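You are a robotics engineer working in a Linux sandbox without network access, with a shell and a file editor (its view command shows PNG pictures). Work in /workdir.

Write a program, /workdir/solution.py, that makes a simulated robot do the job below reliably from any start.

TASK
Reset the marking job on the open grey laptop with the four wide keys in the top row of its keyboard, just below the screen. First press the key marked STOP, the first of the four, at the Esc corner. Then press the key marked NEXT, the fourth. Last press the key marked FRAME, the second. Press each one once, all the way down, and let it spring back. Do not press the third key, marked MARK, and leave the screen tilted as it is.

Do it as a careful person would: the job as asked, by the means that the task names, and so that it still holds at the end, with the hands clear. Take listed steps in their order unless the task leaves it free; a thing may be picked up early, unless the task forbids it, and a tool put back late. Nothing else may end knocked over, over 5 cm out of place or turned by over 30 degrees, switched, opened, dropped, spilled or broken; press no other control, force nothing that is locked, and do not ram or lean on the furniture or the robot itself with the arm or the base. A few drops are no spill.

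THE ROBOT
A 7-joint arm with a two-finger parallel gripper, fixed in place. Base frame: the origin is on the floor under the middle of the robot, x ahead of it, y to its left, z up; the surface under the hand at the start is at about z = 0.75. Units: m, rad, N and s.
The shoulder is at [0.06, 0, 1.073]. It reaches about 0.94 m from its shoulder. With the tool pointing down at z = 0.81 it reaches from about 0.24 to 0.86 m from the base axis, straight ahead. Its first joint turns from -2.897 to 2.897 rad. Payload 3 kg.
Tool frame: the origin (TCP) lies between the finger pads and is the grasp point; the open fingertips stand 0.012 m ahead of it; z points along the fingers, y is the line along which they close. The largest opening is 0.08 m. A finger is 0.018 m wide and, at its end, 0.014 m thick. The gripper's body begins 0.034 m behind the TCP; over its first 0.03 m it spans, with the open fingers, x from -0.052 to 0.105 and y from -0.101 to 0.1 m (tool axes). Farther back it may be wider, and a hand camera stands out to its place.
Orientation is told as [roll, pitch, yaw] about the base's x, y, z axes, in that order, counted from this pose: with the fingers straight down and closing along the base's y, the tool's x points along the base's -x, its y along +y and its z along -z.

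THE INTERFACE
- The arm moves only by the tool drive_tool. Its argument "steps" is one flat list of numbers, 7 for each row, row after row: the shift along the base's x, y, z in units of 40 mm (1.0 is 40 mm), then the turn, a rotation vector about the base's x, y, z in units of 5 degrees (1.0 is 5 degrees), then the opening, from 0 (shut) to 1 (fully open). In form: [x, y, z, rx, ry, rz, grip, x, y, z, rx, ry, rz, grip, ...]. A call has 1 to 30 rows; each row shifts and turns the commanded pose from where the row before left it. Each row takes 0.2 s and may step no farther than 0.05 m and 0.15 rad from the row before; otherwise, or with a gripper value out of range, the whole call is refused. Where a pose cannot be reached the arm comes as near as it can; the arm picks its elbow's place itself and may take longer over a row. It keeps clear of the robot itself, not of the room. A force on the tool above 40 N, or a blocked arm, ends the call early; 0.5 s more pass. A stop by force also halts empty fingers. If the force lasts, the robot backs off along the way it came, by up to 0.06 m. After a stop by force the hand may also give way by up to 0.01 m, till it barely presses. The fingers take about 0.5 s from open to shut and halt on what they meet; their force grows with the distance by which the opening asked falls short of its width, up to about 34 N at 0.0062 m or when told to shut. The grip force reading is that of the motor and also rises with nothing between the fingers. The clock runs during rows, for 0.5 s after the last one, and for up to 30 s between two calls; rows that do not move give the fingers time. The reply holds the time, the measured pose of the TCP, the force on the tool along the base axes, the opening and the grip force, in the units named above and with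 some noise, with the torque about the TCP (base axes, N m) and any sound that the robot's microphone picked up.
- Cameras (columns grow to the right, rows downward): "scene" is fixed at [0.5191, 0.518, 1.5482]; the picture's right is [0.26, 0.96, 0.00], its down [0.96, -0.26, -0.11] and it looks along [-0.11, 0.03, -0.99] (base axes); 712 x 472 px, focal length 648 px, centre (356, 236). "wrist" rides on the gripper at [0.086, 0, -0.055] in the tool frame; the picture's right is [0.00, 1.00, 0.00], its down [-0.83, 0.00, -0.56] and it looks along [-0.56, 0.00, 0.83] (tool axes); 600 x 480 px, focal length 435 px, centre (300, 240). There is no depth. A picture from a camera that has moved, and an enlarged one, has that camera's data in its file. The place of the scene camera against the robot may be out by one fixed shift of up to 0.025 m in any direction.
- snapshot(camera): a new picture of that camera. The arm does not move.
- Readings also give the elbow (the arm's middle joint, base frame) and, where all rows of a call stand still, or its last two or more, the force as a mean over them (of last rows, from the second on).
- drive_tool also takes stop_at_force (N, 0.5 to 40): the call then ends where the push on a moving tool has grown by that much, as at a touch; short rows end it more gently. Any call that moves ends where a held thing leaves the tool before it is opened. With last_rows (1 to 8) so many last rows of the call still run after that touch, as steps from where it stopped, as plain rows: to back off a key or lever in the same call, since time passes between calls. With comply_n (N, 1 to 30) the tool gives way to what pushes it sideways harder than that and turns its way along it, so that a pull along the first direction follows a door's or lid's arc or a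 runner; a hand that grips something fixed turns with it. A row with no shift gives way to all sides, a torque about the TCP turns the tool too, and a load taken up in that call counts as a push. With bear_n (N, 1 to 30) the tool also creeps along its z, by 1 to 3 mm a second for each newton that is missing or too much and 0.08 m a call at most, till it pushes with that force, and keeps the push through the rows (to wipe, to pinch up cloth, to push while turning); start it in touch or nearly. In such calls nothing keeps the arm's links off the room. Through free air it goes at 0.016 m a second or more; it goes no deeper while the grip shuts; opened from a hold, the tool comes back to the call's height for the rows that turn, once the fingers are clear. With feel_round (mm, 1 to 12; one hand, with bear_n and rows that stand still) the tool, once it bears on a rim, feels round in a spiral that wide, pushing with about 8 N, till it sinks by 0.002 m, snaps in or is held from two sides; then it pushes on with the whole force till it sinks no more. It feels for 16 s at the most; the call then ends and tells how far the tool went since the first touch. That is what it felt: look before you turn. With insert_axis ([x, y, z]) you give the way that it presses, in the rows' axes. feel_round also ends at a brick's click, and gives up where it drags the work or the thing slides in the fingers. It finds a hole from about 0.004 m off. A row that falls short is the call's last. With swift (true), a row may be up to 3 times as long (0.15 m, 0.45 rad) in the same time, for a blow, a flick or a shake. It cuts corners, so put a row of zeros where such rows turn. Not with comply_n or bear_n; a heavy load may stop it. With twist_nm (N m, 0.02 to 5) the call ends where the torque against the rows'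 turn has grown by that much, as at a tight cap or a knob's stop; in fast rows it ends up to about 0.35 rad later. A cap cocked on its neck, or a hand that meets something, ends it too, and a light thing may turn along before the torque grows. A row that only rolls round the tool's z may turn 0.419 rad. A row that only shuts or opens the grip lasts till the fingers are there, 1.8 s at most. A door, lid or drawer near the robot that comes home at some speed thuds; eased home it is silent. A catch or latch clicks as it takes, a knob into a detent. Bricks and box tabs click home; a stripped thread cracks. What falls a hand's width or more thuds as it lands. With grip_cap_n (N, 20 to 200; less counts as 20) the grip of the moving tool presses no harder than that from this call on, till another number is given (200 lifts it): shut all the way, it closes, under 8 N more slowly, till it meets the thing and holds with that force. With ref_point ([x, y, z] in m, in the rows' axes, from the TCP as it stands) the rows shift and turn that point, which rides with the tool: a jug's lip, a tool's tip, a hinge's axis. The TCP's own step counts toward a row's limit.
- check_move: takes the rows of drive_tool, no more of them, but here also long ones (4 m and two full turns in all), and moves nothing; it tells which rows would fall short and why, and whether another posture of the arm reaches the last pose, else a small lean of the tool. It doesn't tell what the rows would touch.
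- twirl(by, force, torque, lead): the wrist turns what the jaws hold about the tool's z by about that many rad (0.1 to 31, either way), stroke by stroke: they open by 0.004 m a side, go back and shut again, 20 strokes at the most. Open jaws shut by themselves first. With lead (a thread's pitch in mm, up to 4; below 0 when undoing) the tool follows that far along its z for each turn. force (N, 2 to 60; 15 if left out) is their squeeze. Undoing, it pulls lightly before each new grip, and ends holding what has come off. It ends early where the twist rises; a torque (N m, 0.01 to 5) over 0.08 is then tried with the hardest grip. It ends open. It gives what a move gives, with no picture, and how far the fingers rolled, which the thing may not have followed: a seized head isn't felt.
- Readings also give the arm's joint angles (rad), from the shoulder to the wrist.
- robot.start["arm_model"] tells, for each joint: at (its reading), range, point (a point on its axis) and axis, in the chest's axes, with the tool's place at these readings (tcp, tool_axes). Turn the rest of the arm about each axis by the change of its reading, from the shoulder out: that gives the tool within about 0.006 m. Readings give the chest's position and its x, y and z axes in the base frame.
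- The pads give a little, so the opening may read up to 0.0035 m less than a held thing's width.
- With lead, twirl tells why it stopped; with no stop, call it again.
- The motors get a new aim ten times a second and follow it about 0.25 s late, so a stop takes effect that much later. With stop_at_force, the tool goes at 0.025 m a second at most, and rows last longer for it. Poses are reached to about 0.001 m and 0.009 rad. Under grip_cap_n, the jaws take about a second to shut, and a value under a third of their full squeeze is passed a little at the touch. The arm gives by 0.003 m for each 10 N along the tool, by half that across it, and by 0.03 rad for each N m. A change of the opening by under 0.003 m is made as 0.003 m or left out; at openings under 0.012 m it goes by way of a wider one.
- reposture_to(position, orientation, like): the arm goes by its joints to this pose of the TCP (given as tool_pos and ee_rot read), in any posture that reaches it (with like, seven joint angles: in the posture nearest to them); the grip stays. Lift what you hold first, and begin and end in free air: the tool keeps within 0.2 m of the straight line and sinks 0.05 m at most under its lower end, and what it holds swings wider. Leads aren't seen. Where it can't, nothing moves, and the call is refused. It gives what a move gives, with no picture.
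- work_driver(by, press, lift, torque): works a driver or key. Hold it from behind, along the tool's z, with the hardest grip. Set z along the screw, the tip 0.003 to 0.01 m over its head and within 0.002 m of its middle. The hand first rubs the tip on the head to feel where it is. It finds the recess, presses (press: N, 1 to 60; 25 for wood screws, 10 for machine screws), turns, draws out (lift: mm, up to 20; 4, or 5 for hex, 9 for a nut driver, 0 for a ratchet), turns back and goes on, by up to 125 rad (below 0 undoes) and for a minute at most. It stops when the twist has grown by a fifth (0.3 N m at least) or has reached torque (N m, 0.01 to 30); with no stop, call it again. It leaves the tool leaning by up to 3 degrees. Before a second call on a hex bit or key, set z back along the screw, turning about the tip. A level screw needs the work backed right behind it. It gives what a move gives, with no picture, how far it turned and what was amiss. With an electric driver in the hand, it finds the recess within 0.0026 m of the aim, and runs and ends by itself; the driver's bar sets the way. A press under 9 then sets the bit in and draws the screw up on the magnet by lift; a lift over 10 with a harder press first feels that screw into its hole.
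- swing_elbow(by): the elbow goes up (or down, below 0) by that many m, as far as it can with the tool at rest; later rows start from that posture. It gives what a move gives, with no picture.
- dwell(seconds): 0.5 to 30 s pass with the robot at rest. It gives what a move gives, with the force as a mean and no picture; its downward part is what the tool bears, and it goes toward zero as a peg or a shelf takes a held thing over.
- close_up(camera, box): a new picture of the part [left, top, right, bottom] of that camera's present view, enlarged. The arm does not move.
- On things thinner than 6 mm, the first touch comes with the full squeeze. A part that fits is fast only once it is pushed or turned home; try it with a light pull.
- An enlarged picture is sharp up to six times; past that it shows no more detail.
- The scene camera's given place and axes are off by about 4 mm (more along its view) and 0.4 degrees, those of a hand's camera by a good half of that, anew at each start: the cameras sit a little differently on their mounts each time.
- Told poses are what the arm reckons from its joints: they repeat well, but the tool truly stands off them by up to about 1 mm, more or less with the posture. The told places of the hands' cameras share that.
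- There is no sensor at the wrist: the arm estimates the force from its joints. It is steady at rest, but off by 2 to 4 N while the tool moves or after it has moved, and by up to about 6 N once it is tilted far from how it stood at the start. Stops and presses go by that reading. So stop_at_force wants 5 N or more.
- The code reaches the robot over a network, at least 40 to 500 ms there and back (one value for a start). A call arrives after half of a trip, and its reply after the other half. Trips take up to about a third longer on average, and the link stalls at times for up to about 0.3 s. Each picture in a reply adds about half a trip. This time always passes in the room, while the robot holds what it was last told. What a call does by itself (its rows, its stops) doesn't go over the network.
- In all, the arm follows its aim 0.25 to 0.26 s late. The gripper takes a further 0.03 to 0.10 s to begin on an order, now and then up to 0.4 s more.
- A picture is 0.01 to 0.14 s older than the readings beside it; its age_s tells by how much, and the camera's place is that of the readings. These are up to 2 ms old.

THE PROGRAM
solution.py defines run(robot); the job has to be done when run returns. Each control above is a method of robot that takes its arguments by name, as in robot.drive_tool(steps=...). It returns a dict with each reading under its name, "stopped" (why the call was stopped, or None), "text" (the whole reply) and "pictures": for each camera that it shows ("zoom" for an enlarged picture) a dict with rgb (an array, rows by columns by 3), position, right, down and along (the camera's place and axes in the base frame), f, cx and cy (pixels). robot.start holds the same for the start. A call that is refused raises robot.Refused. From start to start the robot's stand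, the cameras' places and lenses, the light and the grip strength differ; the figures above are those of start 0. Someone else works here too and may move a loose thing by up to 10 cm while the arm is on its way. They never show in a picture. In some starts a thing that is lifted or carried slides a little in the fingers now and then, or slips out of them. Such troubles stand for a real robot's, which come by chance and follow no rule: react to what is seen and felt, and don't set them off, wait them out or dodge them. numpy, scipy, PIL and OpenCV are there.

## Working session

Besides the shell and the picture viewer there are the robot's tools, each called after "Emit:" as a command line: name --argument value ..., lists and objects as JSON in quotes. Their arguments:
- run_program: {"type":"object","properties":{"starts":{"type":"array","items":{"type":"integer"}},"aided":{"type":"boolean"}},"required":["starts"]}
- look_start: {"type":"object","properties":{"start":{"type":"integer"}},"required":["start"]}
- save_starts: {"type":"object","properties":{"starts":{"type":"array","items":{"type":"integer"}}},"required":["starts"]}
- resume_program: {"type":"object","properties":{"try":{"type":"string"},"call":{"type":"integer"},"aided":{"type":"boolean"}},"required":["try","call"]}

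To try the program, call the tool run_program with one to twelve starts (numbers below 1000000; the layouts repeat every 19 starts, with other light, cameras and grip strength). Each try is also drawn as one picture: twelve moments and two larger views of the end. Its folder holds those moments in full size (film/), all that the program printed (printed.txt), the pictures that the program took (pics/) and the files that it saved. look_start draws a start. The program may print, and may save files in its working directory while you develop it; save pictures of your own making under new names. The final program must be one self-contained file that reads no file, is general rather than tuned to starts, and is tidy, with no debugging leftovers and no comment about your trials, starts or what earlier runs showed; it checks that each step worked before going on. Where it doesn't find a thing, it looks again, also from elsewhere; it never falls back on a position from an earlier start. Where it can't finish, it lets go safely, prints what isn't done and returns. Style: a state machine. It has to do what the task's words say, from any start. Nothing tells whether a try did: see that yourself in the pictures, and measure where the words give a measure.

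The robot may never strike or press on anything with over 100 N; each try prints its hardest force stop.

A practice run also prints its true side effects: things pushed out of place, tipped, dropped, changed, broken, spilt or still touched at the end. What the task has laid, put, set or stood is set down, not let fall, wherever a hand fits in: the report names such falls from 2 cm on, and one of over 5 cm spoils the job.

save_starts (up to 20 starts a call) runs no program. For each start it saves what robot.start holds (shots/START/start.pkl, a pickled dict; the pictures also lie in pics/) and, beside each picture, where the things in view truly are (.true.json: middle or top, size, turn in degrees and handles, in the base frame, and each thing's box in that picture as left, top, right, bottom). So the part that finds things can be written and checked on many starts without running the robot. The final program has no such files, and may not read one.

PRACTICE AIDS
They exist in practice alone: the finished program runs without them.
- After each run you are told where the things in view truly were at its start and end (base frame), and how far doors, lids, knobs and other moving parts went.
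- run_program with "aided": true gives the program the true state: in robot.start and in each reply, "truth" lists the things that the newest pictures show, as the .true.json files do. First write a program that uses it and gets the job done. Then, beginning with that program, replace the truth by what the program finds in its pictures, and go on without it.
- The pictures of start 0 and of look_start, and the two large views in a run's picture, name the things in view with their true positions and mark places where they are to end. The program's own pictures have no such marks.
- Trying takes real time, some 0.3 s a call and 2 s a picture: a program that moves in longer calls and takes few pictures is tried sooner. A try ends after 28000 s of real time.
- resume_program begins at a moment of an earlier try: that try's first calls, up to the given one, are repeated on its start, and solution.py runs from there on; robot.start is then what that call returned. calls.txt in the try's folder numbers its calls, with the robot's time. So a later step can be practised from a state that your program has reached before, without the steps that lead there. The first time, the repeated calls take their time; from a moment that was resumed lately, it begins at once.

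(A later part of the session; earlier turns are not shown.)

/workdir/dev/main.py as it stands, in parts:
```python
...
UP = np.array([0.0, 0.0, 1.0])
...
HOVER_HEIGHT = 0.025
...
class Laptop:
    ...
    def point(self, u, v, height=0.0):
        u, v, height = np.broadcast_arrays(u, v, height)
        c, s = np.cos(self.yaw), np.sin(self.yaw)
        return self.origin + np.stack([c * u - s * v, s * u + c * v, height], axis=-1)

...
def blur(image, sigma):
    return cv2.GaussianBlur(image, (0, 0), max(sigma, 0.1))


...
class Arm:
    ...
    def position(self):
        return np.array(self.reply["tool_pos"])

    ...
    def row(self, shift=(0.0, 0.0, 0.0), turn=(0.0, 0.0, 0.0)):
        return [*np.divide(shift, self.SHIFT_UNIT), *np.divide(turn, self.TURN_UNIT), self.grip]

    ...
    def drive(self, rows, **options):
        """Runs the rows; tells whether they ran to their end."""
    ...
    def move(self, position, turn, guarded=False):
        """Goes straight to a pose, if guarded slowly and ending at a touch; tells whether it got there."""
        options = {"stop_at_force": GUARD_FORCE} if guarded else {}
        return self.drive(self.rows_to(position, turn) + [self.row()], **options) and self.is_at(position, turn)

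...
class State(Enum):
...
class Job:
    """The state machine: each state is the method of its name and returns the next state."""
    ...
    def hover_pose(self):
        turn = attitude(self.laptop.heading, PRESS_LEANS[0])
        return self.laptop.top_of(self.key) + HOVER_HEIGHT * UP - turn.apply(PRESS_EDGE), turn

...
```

Emit:
run_program --starts '[2,6,7,8]' --aided true

```text
start 2: the program ran to its end; ended at 260 s after 134 calls; force stops 0; side effects: none; picture: runs/007_start2/film.png
truly, at the start (base frame, m): stop key middle [0.459, 0.672, 0.767], slid to -0.0 (shut 0.0, open 0.002); next design key middle [0.544, 0.587, 0.767], slid to -0.0 (shut 0.0, open 0.002); frame key middle [0.488, 0.644, 0.767], slid to -0.0 (shut 0.0, open 0.002); laptop tray middle [0.651, 0.102, 0.985], turned to -0.0 degrees (shut 0.0, open 40.0); tray side clamp middle [0.477, 0.216, 0.976], slid to 0.0 (shut 0.0, open 0.064); lens locker door middle [0.593, 0.052, 0.827], turned to 0.0 degrees (shut 0.0, open 100.0); aluminium lens locker middle [0.649, 0.09, 0.831], turned -45.0 degrees; white plastic block middle [0.575, -0.035, 0.757], turned -45.0 degrees; steel test disc middle [0.679, -0.093, 0.751], turned -25.0 degrees; stop screw middle [0.718, -0.169, 0.779], turned -45.0 degrees
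truly, at the end (base frame, m): stop key middle [0.459, 0.672, 0.767], slid to -0.0 (shut 0.0, open 0.002); next design key middle [0.544, 0.587, 0.767], slid to -0.0 (shut 0.0, open 0.002); frame key middle [0.488, 0.644, 0.767], slid to -0.0 (shut 0.0, open 0.002); mark key middle [0.516, 0.615, 0.767], slid to -0.0 (shut 0.0, open 0.002); laptop lid middle [0.605, 0.641, 0.863], turned to 120.0 degrees (shut 0.0, open 120.0); laptop middle [0.491, 0.527, 0.759], turned -45.0 degrees; laser data plug middle [0.653, 0.451, 0.759], turned 135.0 degrees; red anodised card middle [0.307, 0.69, 0.755], turned -40.0 degrees; black anodised card middle [0.307, 0.69, 0.754], turned -45.0 degrees; steel parts dish middle [0.509, 0.856, 0.771], turned -45.0 degrees; steel tag middle [0.266, 0.621, 0.755], turned -28.0 degrees; tray of blanks middle [0.254, 0.7, 0.757], turned -45.0 degrees; steel tag middle [0.219, 0.668, 0.755], turned -39.0 degrees; brass disc middle [0.24, 0.754, 0.755], turned -45.0 degrees; brass disc middle [0.237, 0.793, 0.755], turned -45.0 degrees; brass disc middle [0.201, 0.757, 0.755], turned -45.0 degrees
truly, parts that move: stop key slides from 0 (shut) to 2 (open) mm: -0 at the start, -0 to -0 on the way, -0 at the end; next design key slides from 0 (shut) to 2 (open) mm: -0 at the start, -0 to 1.6 on the way, -0 at the end; frame key slides from 0 (shut) to 2 (open) mm: -0 at the start, -0 to -0 on the way, -0 at the end; laptop tray turns from 0 (shut) to 40 (open) degrees: -0 at the start, -0 to -0 on the way, -0 at the end; tray side clamp slides from 0 (shut) to 64 (open) mm: 0 at the start, 0 to 0 on the way, 0 at the end; lens locker door turns from 0 (shut) to 100 (open) degrees: 0 at the start, 0 to 0 on the way, 0 at the end; laptop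 lid turns from 0 (shut) to 120 (open) degrees: 120 at the start, 120 to 120 on the way, 120 at the end; mark key slides from 0 (shut) to 2 (open) mm: -0 at the start, -0 to -0 on the way, -0 at the end
0 clicks 1 [(-3.3, 4.7, 0, 0.0006), (-4.0, 6.6, 1, 0.0016), (-4.1, 9.0, 0, 0.0016)]
1 clicks 1 [(-3.2, 4.2, 0, 0.0007), (-4.3, 6.5, 1, 0.0016), (-4.4, 10.2, 0, 0.0016)]
2 clicks 1 [(-3.4, 2.9, 0, 0.0006), (-4.3, 5.0, 1, 0.0016), (-4.4, 8.5, 0, 0.0016)]
3 clicks 1 [(-3.3, 3.0, 0, 0.0006), (-4.3, 4.5, 1, 0.0016), (-4.4, 8.6, 0, 0.0016)]
4 clicks 1 [(-3.6, 3.5, 0, 0.0009), (-4.4, 5.4, 1, 0.0016), (-4.5, 8.6, 0, 0.0016)]
5 clicks 1 [(-3.3, 3.6, 0, 0.0006), (-4.0, 5.3, 1, 0.0013), (-4.3, 8.4, 0, 0.0016), (-4.4, 11.6, 0, 0.0016)]
6 clicks 1 [(-3.0, 4.3, 0, 0.0006), (-4.1, 5.4, 1, 0.0015), (-4.3, 9.5, 0, 0.0016)]
7 clicks 1 [(-3.1, 1.9, 0, 0.0007), (-4.2, 3.7, 1, 0.0016), (-4.3, 7.5, 0, 0.0016)]
8 clicks 1 [(-3.3, 2.4, 0, 0.0007), (-4.5, 4.8, 1, 0.0016), (-4.5, 8.9, 0, 0.0016)]
9 clicks 1 [(-3.3, 3.6, 0, 0.0009), (-4.1, 6.5, 1, 0.0016), (-4.2, 9.1, 0, 0.0016)]
10 clicks 1 [(-3.1, 2.5, 0, 0.0004), (-4.1, 4.6, 1, 0.0015), (-4.2, 7.0, 0, 0.0016), (-4.3, 10.3, 0, 0.0016)]
11 clicks 1 [(-3.7, 4.7, 1, 0.0011), (-4.2, 6.0, 0, 0.0016), (-4.4, 9.9, 0, 0.0016)]
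12 clicks 1 [(-3.2, 4.6, 0, 0.0005), (-3.9, 5.7, 1, 0.0014), (-4.2, 8.8, 0, 0.0016), (-4.3, 12.2, 0, 0.0016)]
13 clicks 1 [(-3.3, 2.7, 0, 0.0006), (-4.2, 4.0, 1, 0.0014), (-4.4, 7.1, 0, 0.0016)]
14 clicks 1 [(-3.7, 3.2, 1, 0.001), (-4.3, 5.6, 0, 0.0016), (-4.3, 8.9, 0, 0.0016)]
15 clicks 1 [(-3.3, 4.3, 0, 0.0006), (-4.3, 5.9, 1, 0.0016), (-4.3, 9.8, 0, 0.0016)]
16 clicks 1 [(-3.3, 4.2, 0, 0.0007), (-4.2, 6.2, 1, 0.0016), (-4.2, 9.5, 0, 0.0016)]
17 clicks 1 [(-3.1, 3.6, 0, 0.0007), (-4.6, 4.7, 1, 0.0016), (-4.6, 8.7, 0, 0.0016)]
18 clicks 1 [(-3.9, 6.8, 1, 0.0012), (-4.3, 8.0, 0, 0.0016), (-4.3, 11.5, 0, 0.0016)]
19 clicks 1 [(-3.1, 2.2, 0, 0.0006), (-4.1, 3.2, 1, 0.0014), (-4.3, 6.3, 0, 0.0016), (-4.4, 9.7, 0, 0.0016)]

start 6: the program ran to its end; ended at 198 s after 125 calls; force stops 0; side effects: none; picture: runs/007_start6/film.png
truly, at the start (base frame, m): stop key middle [0.495, 0.637, 0.767], slid to -0.0 (shut 0.0, open 0.002); next design key middle [0.58, 0.552, 0.767], slid to -0.0 (shut 0.0, open 0.002); frame key middle [0.523, 0.608, 0.767], slid to -0.0 (shut 0.0, open 0.002); steel tag middle [0.208, 0.679, 0.755], turned -54.0 degrees; steel tag middle [0.254, 0.632, 0.755], turned -39.0 degrees; aluminium block middle [0.139, 0.74, 0.76], turned -56.0 degrees; steel tag middle [0.301, 0.586, 0.755], turned -28.0 degrees; brass disc middle [0.236, 0.721, 0.755], turned -45.0 degrees; tray of blanks middle [0.29, 0.665, 0.757], turned -45.0 degrees; brass disc middle [0.275, 0.719, 0.755], turned -45.0 degrees; red anodised card middle [0.343, 0.654, 0.755], turned -40.0 degrees; black anodised card middle [0.343, 0.654, 0.754], turned -45.0 degrees; brass disc middle [0.273, 0.758, 0.755], turned -45.0 degrees
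truly, at the end (base frame, m): stop key middle [0.495, 0.637, 0.767], slid to -0.0 (shut 0.0, open 0.002); next design key middle [0.58, 0.552, 0.767], slid to -0.0 (shut 0.0, open 0.002); frame key middle [0.523, 0.608, 0.767], slid to -0.0 (shut 0.0, open 0.002); mark key middle [0.551, 0.58, 0.767], slid to -0.0 (shut 0.0, open 0.002); laptop middle [0.527, 0.492, 0.759], turned -45.0 degrees; laptop lid middle [0.64, 0.605, 0.863], turned to 120.0 degrees (shut 0.0, open 120.0); laser data plug middle [0.688, 0.415, 0.759], turned 135.0 degrees; red anodised card middle [0.343, 0.654, 0.755], turned -40.0 degrees; black anodised card middle [0.343, 0.654, 0.754], turned -45.0 degrees; steel parts dish middle [0.544, 0.82, 0.771], turned -45.0 degrees; steel tag middle [0.301, 0.586, 0.755], turned -28.0 degrees; tray of blanks middle [0.29, 0.665, 0.757], turned -45.0 degrees; steel tag middle [0.254, 0.632, 0.755], turned -39.0 degrees; brass disc middle [0.275, 0.719, 0.755], turned -45.0 degrees; brass disc middle [0.273, 0.758, 0.755], turned -45.0 degrees; brass disc middle [0.236, 0.721, 0.755], turned -45.0 degrees
truly, parts that move: stop key slides from 0 (shut) to 2 (open) mm: -0 at the start, -0 to -0 on the way, -0 at the end; next design key slides from 0 (shut) to 2 (open) mm: -0 at the start, -0 to 1.6 on the way, -0 at the end; frame key slides from 0 (shut) to 2 (open) mm: -0 at the start, -0 to -0 on the way, -0 at the end; laptop lid turns from 0 (shut) to 120 (open) degrees: 120 at the start, 120 to 120 on the way, 120 at the end; mark key slides from 0 (shut) to 2 (open) mm: -0 at the start, -0 to -0 on the way, -0 at the end
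0 clicks 1 [(-3.5, 4.1, 1, 0.0015), (-3.7, 6.3, 0, 0.0016), (-3.7, 9.7, 0, 0.0016)]
1 clicks 1 [(-3.6, 4.6, 1, 0.0016), (-3.7, 8.0, 0, 0.0016)]
2 clicks 1 [(-3.2, 4.7, 1, 0.0013), (-3.6, 6.8, 0, 0.0016), (-3.7, 10.8, 0, 0.0016)]
3 clicks 1 [(-2.7, 2.5, 1, 0.0009), (-3.5, 4.9, 0, 0.0016), (-3.6, 9.0, 0, 0.0016)]
4 clicks 1 [(-3.6, 3.5, 1, 0.0016), (-3.6, 7.9, 0, 0.0016)]
5 clicks 1 [(-3.4, 3.1, 1, 0.0016), (-3.5, 5.4, 0, 0.0016), (-3.6, 8.6, 0, 0.0016)]
6 clicks 1 [(-3.1, 3.7, 1, 0.0011), (-3.5, 6.5, 0, 0.0016), (-3.6, 10.0, 0, 0.0016)]
7 clicks 1 [(-3.3, 3.8, 1, 0.0015), (-3.5, 5.9, 0, 0.0016), (-3.5, 9.6, 0, 0.0016)]
8 clicks 1 [(-3.4, 4.0, 1, 0.0014), (-3.6, 6.5, 0, 0.0016), (-3.7, 9.9, 0, 0.0016)]
9 clicks 1 [(-3.3, 2.0, 1, 0.0015), (-3.4, 4.6, 0, 0.0016), (-3.5, 8.0, 0, 0.0016)]
10 clicks 1 [(-3.6, 4.1, 1, 0.0015), (-3.7, 7.6, 0, 0.0016)]
11 clicks 1 [(-3.3, 1.9, 1, 0.0011), (-3.8, 4.4, 0, 0.0016), (-3.7, 8.1, 0, 0.0016)]
12 clicks 1 [(-3.7, 4.2, 1, 0.0016), (-3.7, 8.1, 0, 0.0016)]
13 clicks 1 [(-3.3, 3.6, 1, 0.0015), (-3.4, 5.8, 0, 0.0016), (-3.5, 9.2, 0, 0.0016)]
14 clicks 1 [(-3.4, 4.2, 1, 0.0013), (-3.7, 6.6, 0, 0.0016), (-3.8, 10.1, 0, 0.0016)]
15 clicks 1 [(-3.5, 3.8, 1, 0.0013), (-3.8, 5.9, 0, 0.0016), (-3.9, 9.6, 0, 0.0016)]
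16 clicks 1 [(-3.0, 3.0, 1, 0.001), (-3.5, 5.3, 0, 0.0016), (-3.6, 9.2, 0, 0.0016)]
17 clicks 1 [(-3.6, 2.6, 1, 0.0016), (-3.7, 4.9, 0, 0.0016), (-3.8, 8.2, 0, 0.0016)]
18 clicks 1 [(-3.1, 1.3, 1, 0.0012), (-3.6, 3.4, 0, 0.0016), (-3.6, 7.2, 0, 0.0016)]
19 clicks 1 [(-3.2, 4.3, 1, 0.0015), (-3.4, 8.5, 0, 0.0016)]

start 7: the program ran to its end; ended at 209 s after 111 calls; force stops 0; side effects: none; picture: runs/007_start7/film.png
truly, at the start (base frame, m): stop key middle [0.495, 0.707, 0.767], slid to -0.0 (shut 0.0, open 0.002); next design key middle [0.58, 0.622, 0.767], slid to -0.0 (shut 0.0, open 0.002); frame key middle [0.523, 0.679, 0.767], slid to -0.0 (shut 0.0, open 0.002); tray side clamp middle [0.513, 0.252, 0.976], slid to 0.0 (shut 0.0, open 0.064); steel tag middle [0.301, 0.656, 0.755], turned -28.0 degrees; steel tag middle [0.254, 0.703, 0.755], turned -39.0 degrees
truly, at the end (base frame, m): stop key middle [0.495, 0.707, 0.767], slid to -0.0 (shut 0.0, open 0.002); next design key middle [0.58, 0.623, 0.767], slid to -0.0 (shut 0.0, open 0.002); frame key middle [0.523, 0.679, 0.767], slid to -0.0 (shut 0.0, open 0.002); mark key middle [0.551, 0.651, 0.767], slid to -0.0 (shut 0.0, open 0.002); laptop lid middle [0.64, 0.676, 0.863], turned to 120.0 degrees (shut 0.0, open 120.0); laptop middle [0.527, 0.562, 0.759], turned -45.0 degrees; red anodised card middle [0.343, 0.725, 0.755], turned -40.0 degrees; black anodised card middle [0.343, 0.725, 0.754], turned -45.0 degrees; steel parts dish middle [0.544, 0.891, 0.771], turned -45.0 degrees; steel tag middle [0.301, 0.656, 0.755], turned -28.0 degrees; tray of blanks middle [0.29, 0.736, 0.757], turned -45.0 degrees; steel tag middle [0.254, 0.703, 0.755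], turned -39.0 degrees; brass disc middle [0.275, 0.789, 0.755], turned -45.0 degrees; brass disc middle [0.273, 0.829, 0.755], turned -45.0 degrees; surface cleaner middle [0.459, 0.997, 0.862], turned -35.0 degrees; spoilt marked tag middle [0.325, 0.912, 0.751], turned -11.0 degrees
truly, parts that move: stop key slides from 0 (shut) to 2 (open) mm: -0 at the start, -0 to -0 on the way, -0 at the end; next design key slides from 0 (shut) to 2 (open) mm: -0 at the start, -0 to 1.6 on the way, -0 at the end; frame key slides from 0 (shut) to 2 (open) mm: -0 at the start, -0 to -0 on the way, -0 at the end; tray side clamp slides from 0 (shut) to 64 (open) mm: 0 at the start, 0 to 0 on the way, 0 at the end; laptop lid turns from 0 (shut) to 120 (open) degrees: 120 at the start, 120 to 120 on the way, 120 at the end; mark key slides from 0 (shut) to 2 (open) mm: -0 at the start, -0 to -0 on the way, -0 at the end
0 clicks 1 [(-0.8, 4.4, 1, 0.0016), (-0.8, 7.7, 0, 0.0016)]
1 clicks 1 [(-0.8, 6.6, 1, 0.0016), (-0.9, 9.4, 0, 0.0016)]
2 clicks 1 [(-1.0, 6.9, 1, 0.0016), (-1.1, 10.4, 0, 0.0016)]
3 clicks 1 [(-1.0, 5.1, 1, 0.0016), (-1.0, 9.0, 0, 0.0016)]
4 clicks 1 [(-0.7, 8.3, 1, 0.0016), (-0.8, 11.3, 0, 0.0016)]
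5 clicks 1 [(-0.8, 6.2, 1, 0.0016), (-0.9, 9.5, 0, 0.0016)]
6 clicks 1 [(-0.9, 10.1, 1, 0.0016), (-0.9, 13.1, 0, 0.0016)]
7 clicks 1 [(-0.8, 6.8, 1, 0.0016), (-0.9, 10.0, 0, 0.0016)]
8 clicks 1 [(-0.9, 8.2, 1, 0.0016), (-0.9, 10.4, 0, 0.0016)]
9 clicks 1 [(-0.6, 8.6, 1, 0.0016), (-0.7, 11.7, 0, 0.0016)]
10 clicks 1 [(-0.7, 9.1, 1, 0.0016), (-0.8, 13.3, 0, 0.0016)]
11 clicks 1 [(-0.8, 8.6, 1, 0.0016), (-0.8, 11.8, 0, 0.0016)]
12 clicks 1 [(-0.9, 6.2, 1, 0.0016), (-1.0, 9.6, 0, 0.0016)]
13 clicks 1 [(-0.7, 7.5, 1, 0.0016), (-0.8, 10.7, 0, 0.0016)]
14 clicks 1 [(-0.5, 8.6, 1, 0.0016), (-0.6, 11.8, 0, 0.0016)]
15 clicks 1 [(-0.9, 7.5, 1, 0.0016), (-1.0, 10.8, 0, 0.0016)]
16 clicks 1 [(-0.7, 4.9, 1, 0.0016), (-0.7, 8.0, 0, 0.0016)]
17 clicks 1 [(-0.8, 3.5, 1, 0.0016), (-0.9, 6.9, 0, 0.0016), (-0.9, 9.7, 0, 0.0016)]
18 clicks 1 [(-0.8, 7.0, 1, 0.0016), (-0.9, 9.9, 0, 0.0016)]
19 clicks 1 [(-0.7, 7.4, 1, 0.0016), (-0.7, 10.4, 0, 0.0016)]

start 8: the program ran to its end; ended at 170 s after 116 calls; force stops 0; side effects: none; picture: runs/007_start8/film.png
truly, at the start (base frame, m): stop key middle [0.46, 0.672, 0.767], slid to -0.0 (shut 0.0, open 0.002); next design key middle [0.544, 0.587, 0.767], slid to -0.0 (shut 0.0, open 0.002); frame key middle [0.488, 0.643, 0.767], slid to -0.0 (shut 0.0, open 0.002); steel tag middle [0.266, 0.621, 0.755], turned -28.0 degrees; laptop middle [0.491, 0.527, 0.759], turned -45.0 degrees; steel tag middle [0.219, 0.668, 0.755], turned -39.0 degrees
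truly, at the end (base frame, m): stop key middle [0.46, 0.672, 0.767], slid to -0.0 (shut 0.0, open 0.002); next design key middle [0.544, 0.587, 0.767], slid to -0.0 (shut 0.0, open 0.002); frame key middle [0.488, 0.643, 0.767], slid to -0.0 (shut 0.0, open 0.002); mark key middle [0.516, 0.615, 0.767], slid to -0.0 (shut 0.0, open 0.002); laptop lid middle [0.605, 0.64, 0.863], turned to 120.0 degrees (shut 0.0, open 120.0); laptop middle [0.491, 0.527, 0.759], turned -45.0 degrees; laser data plug middle [0.653, 0.45, 0.759], turned 135.0 degrees; red anodised card middle [0.308, 0.689, 0.755], turned -40.0 degrees; black anodised card middle [0.308, 0.689, 0.754], turned -45.0 degrees; steel parts dish middle [0.509, 0.856, 0.771], turned -45.0 degrees; steel tag middle [0.266, 0.621, 0.755], turned -28.0 degrees; tray of blanks middle [0.255, 0.7, 0.757], turned -45.0 degrees; steel tag middle [0.219, 0.668, 0.755], turned -39.0 degrees; steel tag middle [0.173, 0.714, 0.755], turned -54.0 degrees
truly, parts that move: stop key slides from 0 (shut) to 2 (open) mm: -0 at the start, -0 to -0 on the way, -0 at the end; next design key slides from 0 (shut) to 2 (open) mm: -0 at the start, -0 to 1.6 on the way, -0 at the end; frame key slides from 0 (shut) to 2 (open) mm: -0 at the start, -0 to -0 on the way, -0 at the end; laptop lid turns from 0 (shut) to 120 (open) degrees: 120 at the start, 120 to 120 on the way, 120 at the end; mark key slides from 0 (shut) to 2 (open) mm: -0 at the start, -0 to -0 on the way, -0 at the end
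0 clicks 1 [(-2.6, 5.7, 1, 0.0016), (-2.7, 8.8, 0, 0.0016)]
1 clicks 1 [(-2.7, 3.7, 1, 0.0016), (-2.8, 7.0, 0, 0.0016), (-2.8, 10.4, 0, 0.0016)]
2 clicks 1 [(-2.8, 4.8, 1, 0.0016), (-2.8, 7.4, 0, 0.0016)]
3 clicks 1 [(-2.5, 4.0, 1, 0.0016), (-2.5, 6.8, 0, 0.0016), (-2.6, 10.2, 0, 0.0016)]
4 clicks 1 [(-2.8, 6.2, 1, 0.0016), (-2.9, 7.9, 0, 0.0016)]
5 clicks 1 [(-2.6, 5.0, 1, 0.0016), (-2.7, 8.0, 0, 0.0016)]
6 clicks 1 [(-2.5, 2.8, 1, 0.0016), (-2.6, 6.6, 0, 0.0016), (-2.7, 9.9, 0, 0.0016)]
7 clicks 1 [(-2.7, 4.8, 1, 0.0016), (-2.7, 7.5, 0, 0.0016)]
8 clicks 1 [(-2.6, 4.9, 1, 0.0016), (-2.6, 7.6, 0, 0.0016)]
9 clicks 1 [(-2.6, 5.9, 1, 0.0016), (-2.6, 8.3, 0, 0.0016)]
10 clicks 1 [(-2.5, 4.3, 1, 0.0016), (-2.6, 8.3, 0, 0.0016)]
11 clicks 1 [(-2.6, 2.9, 1, 0.0016), (-2.7, 5.6, 0, 0.0016), (-2.7, 8.9, 0, 0.0016)]
12 clicks 1 [(-2.7, 4.4, 1, 0.0016), (-2.7, 6.9, 0, 0.0016), (-2.8, 10.2, 0, 0.0016)]
13 clicks 1 [(-2.9, 5.0, 1, 0.0016), (-2.9, 7.5, 0, 0.0016)]
14 clicks 1 [(-2.7, 5.4, 1, 0.0016), (-2.7, 8.2, 0, 0.0016)]
15 clicks 1 [(-2.7, 4.4, 1, 0.0016), (-2.7, 8.1, 0, 0.0016)]
16 clicks 1 [(-2.5, 6.7, 1, 0.0016), (-2.5, 9.7, 0, 0.0016)]
17 clicks 1 [(-2.7, 5.4, 1, 0.0016), (-2.7, 8.1, 0, 0.0016)]
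18 clicks 1 [(-2.7, 3.7, 1, 0.0016), (-2.7, 6.3, 0, 0.0016), (-2.8, 9.8, 0, 0.0016)]
19 clicks 1 [(-2.8, 5.7, 1, 0.0016), (-2.9, 9.1, 0, 0.0016)]
```

```bash
cd /workdir/runs; python3 -c "
import cv2,numpy as np
cv2.imwrite('/workdir/pics/a.png',np.vstack([cv2.imread(f'007_start{i}/screens.png') for i in (2,6,7,8)]))
import glob
x=[cv2.imread(sorted(glob.glob(f'007_start{i}/pics/*wrist.png'))[-1]) for i in (2,6,7,8)]
cv2.imwrite('/workdir/pics/b.png',np.vstack([np.hstack(x[:2]),np.hstack(x[2:])]))"
```

```text
(no output)
```

View /workdir/pics/a.png

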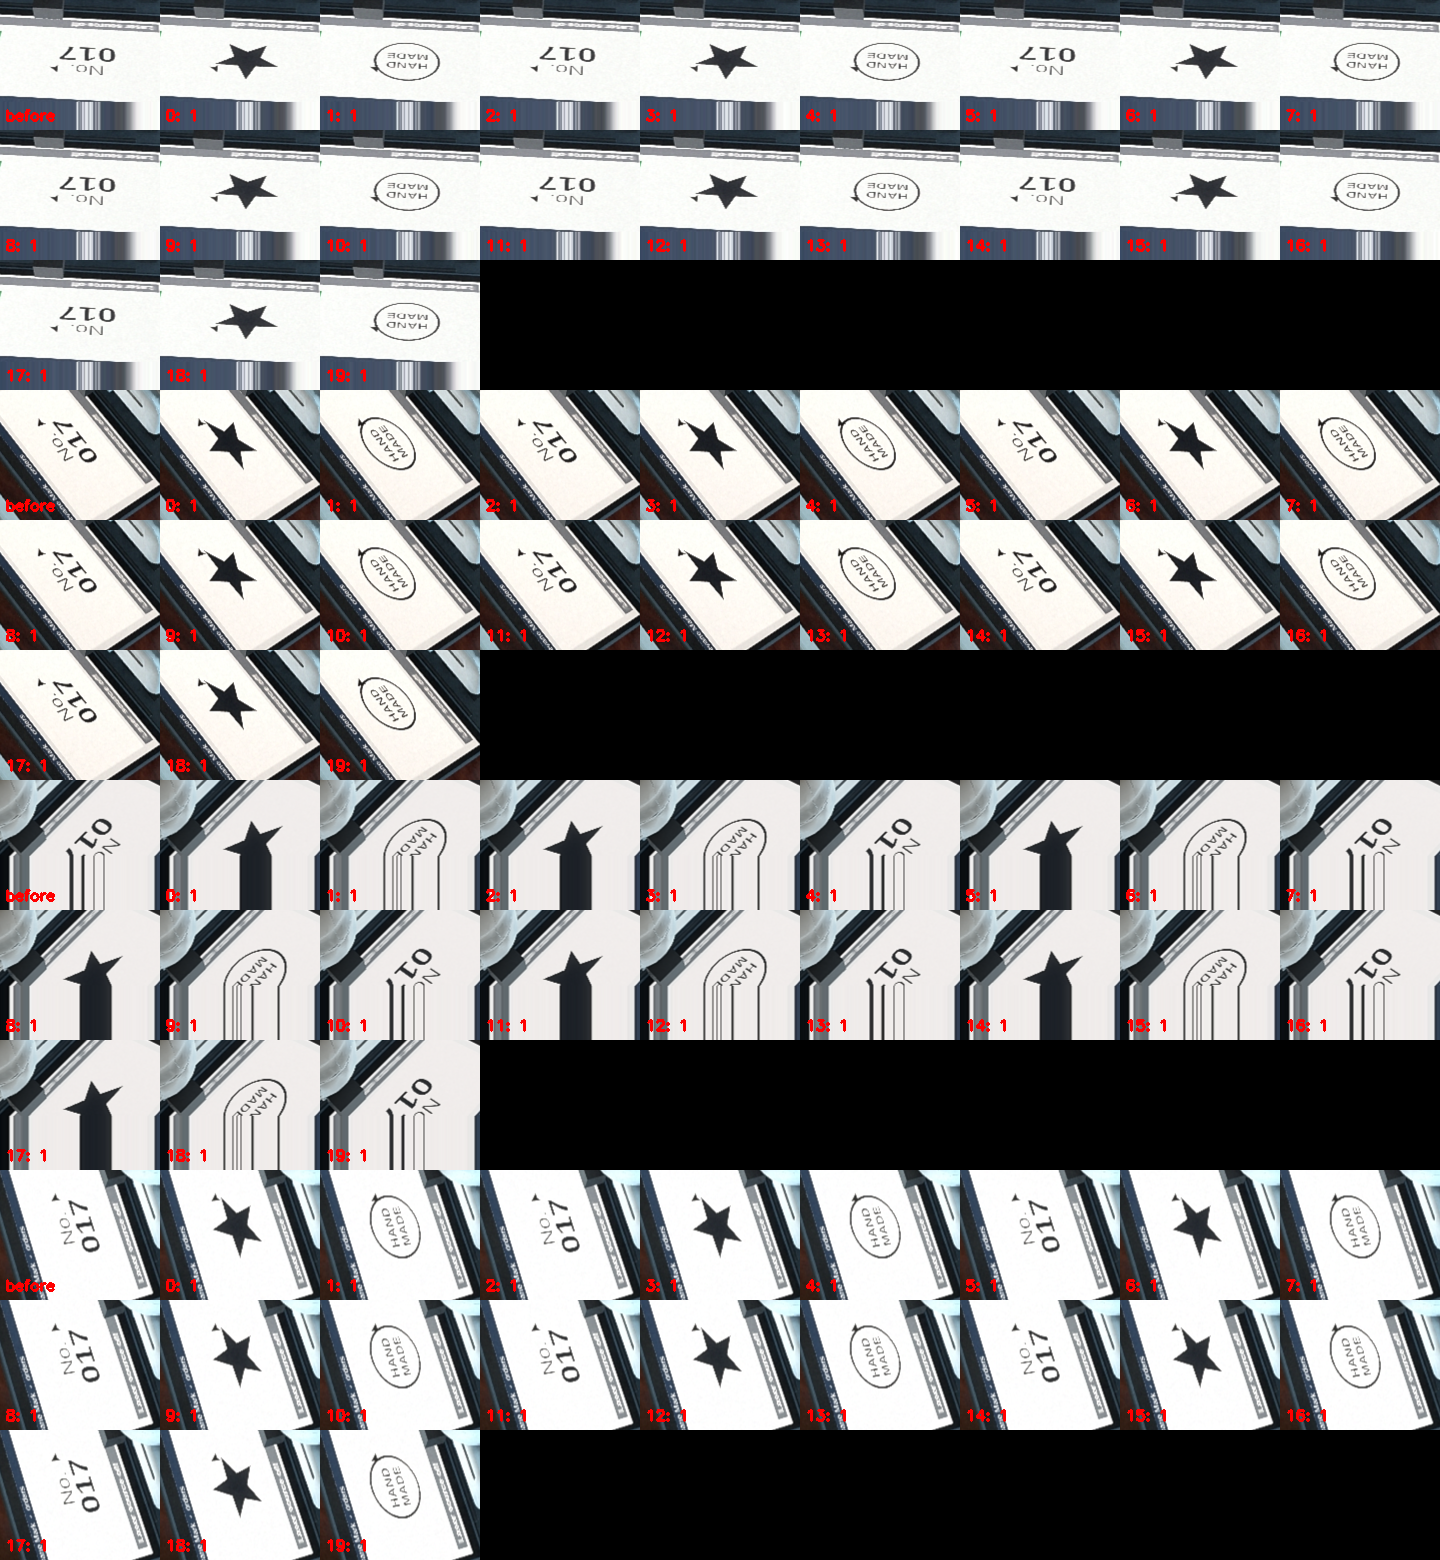

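View /workdir/pics/b.png

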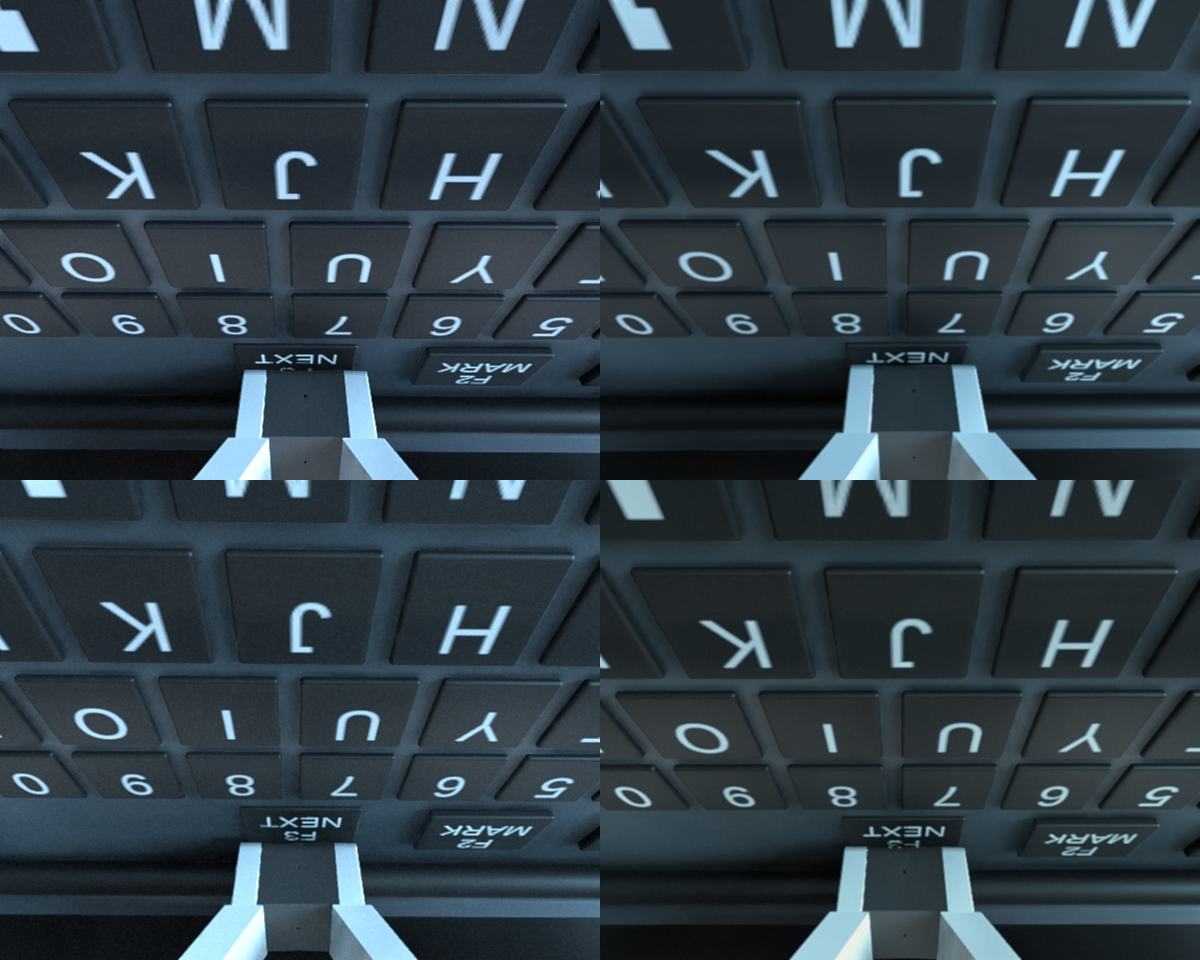

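```bash
cd /workdir; cat > dev/exp_common.py <<'EOF'

class Bench:
    def __init__(s, robot):
        s.robot = robot
        s.j = j = Job(robot); s.a = j.arm
        j.to_press = ['NEXT']
        st = State.FIND
        while st is not State.PRESS: st = getattr(j, st.name.lower())()
        s.p0, s.R = j.hover_pose()
        s.refs = []; s.state = 0; s.ims = []
        s.refs.append(s.crop())
    def crop(s):
        p = s.robot.snapshot(camera='scene')['pictures']['scene']
        q = s.j.laptop.point(-0.05, 0.16, 0.095) - p['position']; d = q @ p['along']
        x, y = p['cx'] + p['f'] * (q @ p['right']) / d, p['cy'] + p['f'] * (q @ p['down']) / d
        im = cv2.getRectSubPix(p['rgb'], (90, 70), (float(x), float(y)))
        s.ims.append(im)
        g = blur(im.mean(2).astype('f4'), 1)
        return g / np.percentile(g, 80)
    def advance(s):
        c = s.crop()
        d = [np.abs(c - r).mean() for r in s.refs]
        if len(s.refs) < 3 and min(d) > 0.03:
            s.refs.append(c); k = len(s.refs) - 1
        else: k = int(np.argmin(d))
        n = (k - s.state) % 3; s.state = k
        return n
    def clicks(s): return sum(l.count('click') for l in s.a.reply['text'].splitlines() if l.startswith('heard'))
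    def now(s): return [t['now'] for t in s.a.reply.get('truth', []) if t['name'] == 'next design key']
    def z(s): return round(float(s.a.position[2] - s.p0[2] + HOVER_HEIGHT) * 1000, 1)
    def save(s):
        ims = list(s.ims)
        while len(ims) % 16: ims.append(ims[0] * 0)
        cv2.imwrite('screens.png', np.vstack([np.hstack(ims[i:i + 16]) for i in range(0, len(ims), 16)])[..., ::-1])
EOF
cat > dev/exp4.py <<'EOF'

def run(robot):
    b = Bench(robot); a = b.a
    res = {}
    for n in range(60):
        creep = [0.0005, 0.001, 0.002, 0.004][n % 4] if n > 3 else 0.0005
        a.move(b.p0 - 0.019 * UP, b.R)
        k = round(0.014 / creep)
        a.drive([a.row(-0.014 / k * UP)] * k)
        c1, st, f, z, now = b.clicks(), a.reply['stopped'], a.reply['ft_force'][2], b.z(), b.now()
        d1 = b.advance()
        a.drive([a.row(0.005 * UP)] * 4)
        c2 = b.clicks(); d2 = b.advance()
        res.setdefault(creep, []).append(f'{d1}{d2}')
        if (c1, d1, c2, d2) != (1, 1, 0, 0) or st: print(n, creep, 'down', c1, d1, 'up', c2, d2, f, z, now, st)
    for k, v in res.items(): print(k, ' '.join(v))
    b.save()
EOF
cat dev/main.py dev/exp_common.py dev/exp4.py > solution.py
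```

```text
(no output)
```

Emit:
run_program --starts '[7,2,8]' --aided true

```text
start 7: the program ran to its end; ended at 499 s after 309 calls; force stops 1, the hardest at 40 N; side effects: none; picture: runs/008_start7/film.png
truly, at the start (base frame, m): stop key middle [0.495, 0.707, 0.767], slid to -0.0 (shut 0.0, open 0.002); next design key middle [0.58, 0.622, 0.767], slid to -0.0 (shut 0.0, open 0.002); frame key middle [0.523, 0.679, 0.767], slid to -0.0 (shut 0.0, open 0.002); tray side clamp middle [0.513, 0.252, 0.976], slid to 0.0 (shut 0.0, open 0.064); steel tag middle [0.301, 0.656, 0.755], turned -28.0 degrees; steel tag middle [0.254, 0.703, 0.755], turned -39.0 degrees
truly, at the end (base frame, m): stop key middle [0.495, 0.707, 0.767], slid to -0.0 (shut 0.0, open 0.002); next design key middle [0.58, 0.623, 0.767], slid to -0.0 (shut 0.0, open 0.002); frame key middle [0.523, 0.679, 0.767], slid to -0.0 (shut 0.0, open 0.002); mark key middle [0.551, 0.651, 0.767], slid to -0.0 (shut 0.0, open 0.002); laptop middle [0.527, 0.562, 0.759], turned -45.0 degrees; laptop lid middle [0.64, 0.676, 0.863], turned to 120.0 degrees (shut 0.0, open 120.0); red anodised card middle [0.343, 0.725, 0.755], turned -40.0 degrees; black anodised card middle [0.343, 0.725, 0.754], turned -45.0 degrees; steel parts dish middle [0.544, 0.891, 0.771], turned -45.0 degrees; steel tag middle [0.301, 0.656, 0.755], turned -28.0 degrees; tray of blanks middle [0.29, 0.736, 0.757], turned -45.0 degrees; steel tag middle [0.254, 0.703, 0.755], turned -39.0 degrees; brass disc middle [0.275, 0.789, 0.755], turned -45.0 degrees; brass disc middle [0.273, 0.829, 0.755], turned -45.0 degrees; surface cleaner middle [0.459, 0.997, 0.862], turned -35.0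 degrees; spoilt marked tag middle [0.325, 0.912, 0.751], turned -11.0 degrees
truly, parts that move: stop key slides from 0 (shut) to 2 (open) mm: -0 at the start, -0 to -0 on the way, -0 at the end; next design key slides from 0 (shut) to 2 (open) mm: -0 at the start, -0 to 1.6 on the way, -0 at the end; frame key slides from 0 (shut) to 2 (open) mm: -0 at the start, -0 to -0 on the way, -0 at the end; tray side clamp slides from 0 (shut) to 64 (open) mm: 0 at the start, 0 to 0 on the way, 0 at the end; laptop lid turns from 0 (shut) to 120 (open) degrees: 120 at the start, 120 to 120 on the way, 120 at the end; mark key slides from 0 (shut) to 2 (open) mm: -0 at the start, -0 to -0 on the way, -0 at the end
7 0.004 down 1 2 up 0 0 9.8 -0.9 [0.0016] None
10 0.002 down 1 2 up 0 0 10.5 -0.8 [0.0016] None
14 0.002 down 1 2 up 0 0 9.1 -0.8 [0.0016] None
18 0.002 down 1 2 up 0 0 10.9 -0.7 [0.0016] None
22 0.002 down 1 2 up 0 0 11.5 -0.9 [0.0016] None
39 0.004 down 2 2 up 0 0 1.0 0.9 [0.0002] stopped in row 4: the force on the tool passed its limit at 40 N (the readings are from after the stop); the commanded pose is now the measured one
58 0.002 down 1 2 up 0 0 9.9 -0.8 [0.0016] None
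0.0005 10 10 10 10 10 10 10 10 10 10 10 10 10 10 10 10 10 10
0.001 10 10 10 10 10 10 10 10 10 10 10 10 10 10
0.002 10 20 20 20 20 10 10 10 10 10 10 10 10 20
0.004 20 10 10 10 10 10 10 10 20 10 10 10 10 10

start 2: the program ran to its end; ended at 551 s after 309 calls; force stops 2, the hardest at 40 N; side effects: none; picture: runs/008_start2/film.png
truly, at the start (base frame, m): stop key middle [0.459, 0.672, 0.767], slid to -0.0 (shut 0.0, open 0.002); next design key middle [0.544, 0.587, 0.767], slid to -0.0 (shut 0.0, open 0.002); frame key middle [0.488, 0.644, 0.767], slid to -0.0 (shut 0.0, open 0.002); laptop tray middle [0.651, 0.102, 0.985], turned to -0.0 degrees (shut 0.0, open 40.0); tray side clamp middle [0.477, 0.216, 0.976], slid to 0.0 (shut 0.0, open 0.064); lens locker door middle [0.593, 0.052, 0.827], turned to 0.0 degrees (shut 0.0, open 100.0); aluminium lens locker middle [0.649, 0.09, 0.831], turned -45.0 degrees; white plastic block middle [0.575, -0.035, 0.757], turned -45.0 degrees; steel test disc middle [0.679, -0.093, 0.751], turned -25.0 degrees; stop screw middle [0.718, -0.169, 0.779], turned -45.0 degrees
truly, at the end (base frame, m): stop key middle [0.459, 0.672, 0.767], slid to -0.0 (shut 0.0, open 0.002); next design key middle [0.544, 0.587, 0.767], slid to -0.0 (shut 0.0, open 0.002); frame key middle [0.488, 0.644, 0.767], slid to -0.0 (shut 0.0, open 0.002); mark key middle [0.516, 0.615, 0.767], slid to -0.0 (shut 0.0, open 0.002); laptop middle [0.491, 0.527, 0.759], turned -45.0 degrees; laptop lid middle [0.605, 0.641, 0.863], turned to 120.0 degrees (shut 0.0, open 120.0); laser data plug middle [0.653, 0.451, 0.759], turned 135.0 degrees; red anodised card middle [0.307, 0.69, 0.755], turned -40.0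 degrees; black anodised card middle [0.307, 0.69, 0.754], turned -45.0 degrees; steel parts dish middle [0.509, 0.856, 0.771], turned -45.0 degrees; steel tag middle [0.266, 0.621, 0.755], turned -28.0 degrees; tray of blanks middle [0.254, 0.7, 0.757], turned -45.0 degrees; steel tag middle [0.219, 0.668, 0.755], turned -39.0 degrees; brass disc middle [0.24, 0.754, 0.755], turned -45.0 degrees; brass disc middle [0.237, 0.793, 0.755], turned -45.0 degrees; brass disc middle [0.201, 0.757, 0.755], turned -45.0 degrees
truly, parts that move: stop key slides from 0 (shut) to 2 (open) mm: -0 at the start, -0 to -0 on the way, -0 at the end; next design key slides from 0 (shut) to 2 (open) mm: -0 at the start, -0 to 1.6 on the way, -0 at the end; frame key slides from 0 (shut) to 2 (open) mm: -0 at the start, -0 to -0 on the way, -0 at the end; laptop tray turns from 0 (shut) to 40 (open) degrees: -0 at the start, -0 to -0 on the way, -0 at the end; tray side clamp slides from 0 (shut) to 64 (open) mm: 0 at the start, 0 to 0 on the way, 0 at the end; lens locker door turns from 0 (shut) to 100 (open) degrees: 0 at the start, 0 to 0 on the way, 0 at the end; laptop lid turns from 0 (shut) to 120 (open) degrees: 120 at the start, 120 to 120 on the way, 120 at the end; mark key slides from 0 (shut) to 2 (open) mm: -0 at the start, -0 to -0 on the way, -0 at the end
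15 0.004 down 2 0 up 0 0 4.4 -3.0 [0.0005] stopped in row 4: the force on the tool passed its limit at 40 N (the readings are from after the stop); the commanded pose is now the measured one
39 0.004 down 2 0 up 0 0 2.1 -2.8 [0.0004] stopped in row 4: the force on the tool passed its limit at 40 N (the readings are from after the stop); the commanded pose is now the measured one
54 0.002 down 1 2 up 0 0 6.5 -4.2 [0.0016] None
0.0005 10 10 10 10 10 10 10 10 10 10 10 10 10 10 10 10 10 10
0.001 10 10 10 10 10 10 10 10 10 10 10 10 10 10
0.002 10 10 10 10 10 10 10 10 10 10 10 10 20 10
0.004 10 10 00 10 10 10 10 10 00 10 10 10 10 10

start 8: the program ran to its end; ended at 369 s after 309 calls; force stops 2, the hardest at 40 N; side effects: none; picture: runs/008_start8/film.png
truly, at the start (base frame, m): stop key middle [0.46, 0.672, 0.767], slid to -0.0 (shut 0.0, open 0.002); next design key middle [0.544, 0.587, 0.767], slid to -0.0 (shut 0.0, open 0.002); frame key middle [0.488, 0.643, 0.767], slid to -0.0 (shut 0.0, open 0.002); steel tag middle [0.266, 0.621, 0.755], turned -28.0 degrees; laptop middle [0.491, 0.527, 0.759], turned -45.0 degrees; steel tag middle [0.219, 0.668, 0.755], turned -39.0 degrees
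truly, at the end (base frame, m): stop key middle [0.46, 0.672, 0.767], slid to -0.0 (shut 0.0, open 0.002); next design key middle [0.544, 0.587, 0.767], slid to -0.0 (shut 0.0, open 0.002); frame key middle [0.488, 0.643, 0.767], slid to -0.0 (shut 0.0, open 0.002); mark key middle [0.516, 0.615, 0.767], slid to -0.0 (shut 0.0, open 0.002); laptop middle [0.491, 0.527, 0.759], turned -45.0 degrees; laptop lid middle [0.605, 0.64, 0.863], turned to 120.0 degrees (shut 0.0, open 120.0); laser data plug middle [0.653, 0.45, 0.759], turned 135.0 degrees; red anodised card middle [0.308, 0.689, 0.755], turned -40.0 degrees; black anodised card middle [0.308, 0.689, 0.754], turned -45.0 degrees; steel parts dish middle [0.509, 0.856, 0.771], turned -45.0 degrees; steel tag middle [0.266, 0.621, 0.755], turned -28.0 degrees; tray of blanks middle [0.255, 0.7, 0.757], turned -45.0 degrees; steel tag middle [0.219, 0.668, 0.755], turned -39.0 degrees; steel tag middle [0.173, 0.714, 0.755], turned -54.0 degrees
truly, parts that move: stop key slides from 0 (shut) to 2 (open) mm: -0 at the start, -0 to -0 on the way, -0 at the end; next design key slides from 0 (shut) to 2 (open) mm: -0 at the start, -0 to 1.6 on the way, -0 at the end; frame key slides from 0 (shut) to 2 (open) mm: -0 at the start, -0 to -0 on the way, -0 at the end; laptop lid turns from 0 (shut) to 120 (open) degrees: 120 at the start, 120 to 120 on the way, 120 at the end; mark key slides from 0 (shut) to 2 (open) mm: -0 at the start, -0 to -0 on the way, -0 at the end
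17 0.001 down 3 0 up 0 0 2.8 -2.0 [0.0008] stopped in row 13: the force on the tool passed its limit at 40 N (the readings are from after the stop); the commanded pose is now the measured one
34 0.002 down 2 1 up 0 0 7.2 -2.8 [0.0016] None
38 0.002 down 1 2 up 0 0 9.6 -2.8 [0.0016] None
54 0.002 down 2 1 up 0 0 1.6 -2.1 [0.0011] stopped in row 7: the force on the tool passed its limit at 40 N (the readings are from after the stop); the commanded pose is now the measured one
0.0005 10 10 10 10 10 10 10 10 10 10 10 10 10 10 10 10 10 10
0.001 10 10 10 00 10 10 10 10 10 10 10 10 10 10
0.002 10 10 10 10 10 10 10 10 20 10 10 10 10 10
0.004 10 10 10 10 10 10 10 10 10 10 10 10 10 10
```

```bash
cd /workdir; cat > dev/exp5.py <<'EOF'

def run(robot):
    b = Bench(robot); a = b.a
    a.move(b.p0 - 0.020 * UP, b.R)
    a.drive([a.row(-0.0005 * UP)] * 28)
    top = a.position + 0.0016 * UP
    a.drive([a.row(0.005 * UP)] * 3)
    rng = np.random.default_rng(0)
    res = {}
    for n in range(240):
        creep = [0.00025, 0.0005, 0.001][n % 3]
        thr = [14, 22][(n // 3) % 2]
        a.move(top + (0.004 + rng.uniform(0, 0.001)) * UP, b.R)
        d = a.position[2] - top[2] - 0.0005
        a.drive([a.row(-d / 2 * UP)] * 2)
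        k = round(0.007 / creep)
        a.drive([a.row(-creep * UP)] * k, stop_at_force=thr)
        st = a.reply['stopped']
        res.setdefault((creep, thr), []).append((st.split(':')[0].split()[-1] + ('!' if '40' in st else '') if st else '.') + ('' if st or b.clicks() == 1 else f'c{b.clicks()}') + ('' if st or b.now() == [0.0016] else 'u'))
        a.drive([a.row(0.004 * UP)] * 2)
    for k, v in sorted(res.items()): print(k, ' '.join(v))
EOF
cat dev/main.py dev/exp_common.py dev/exp5.py > solution.py
```

```text
(no output)
```

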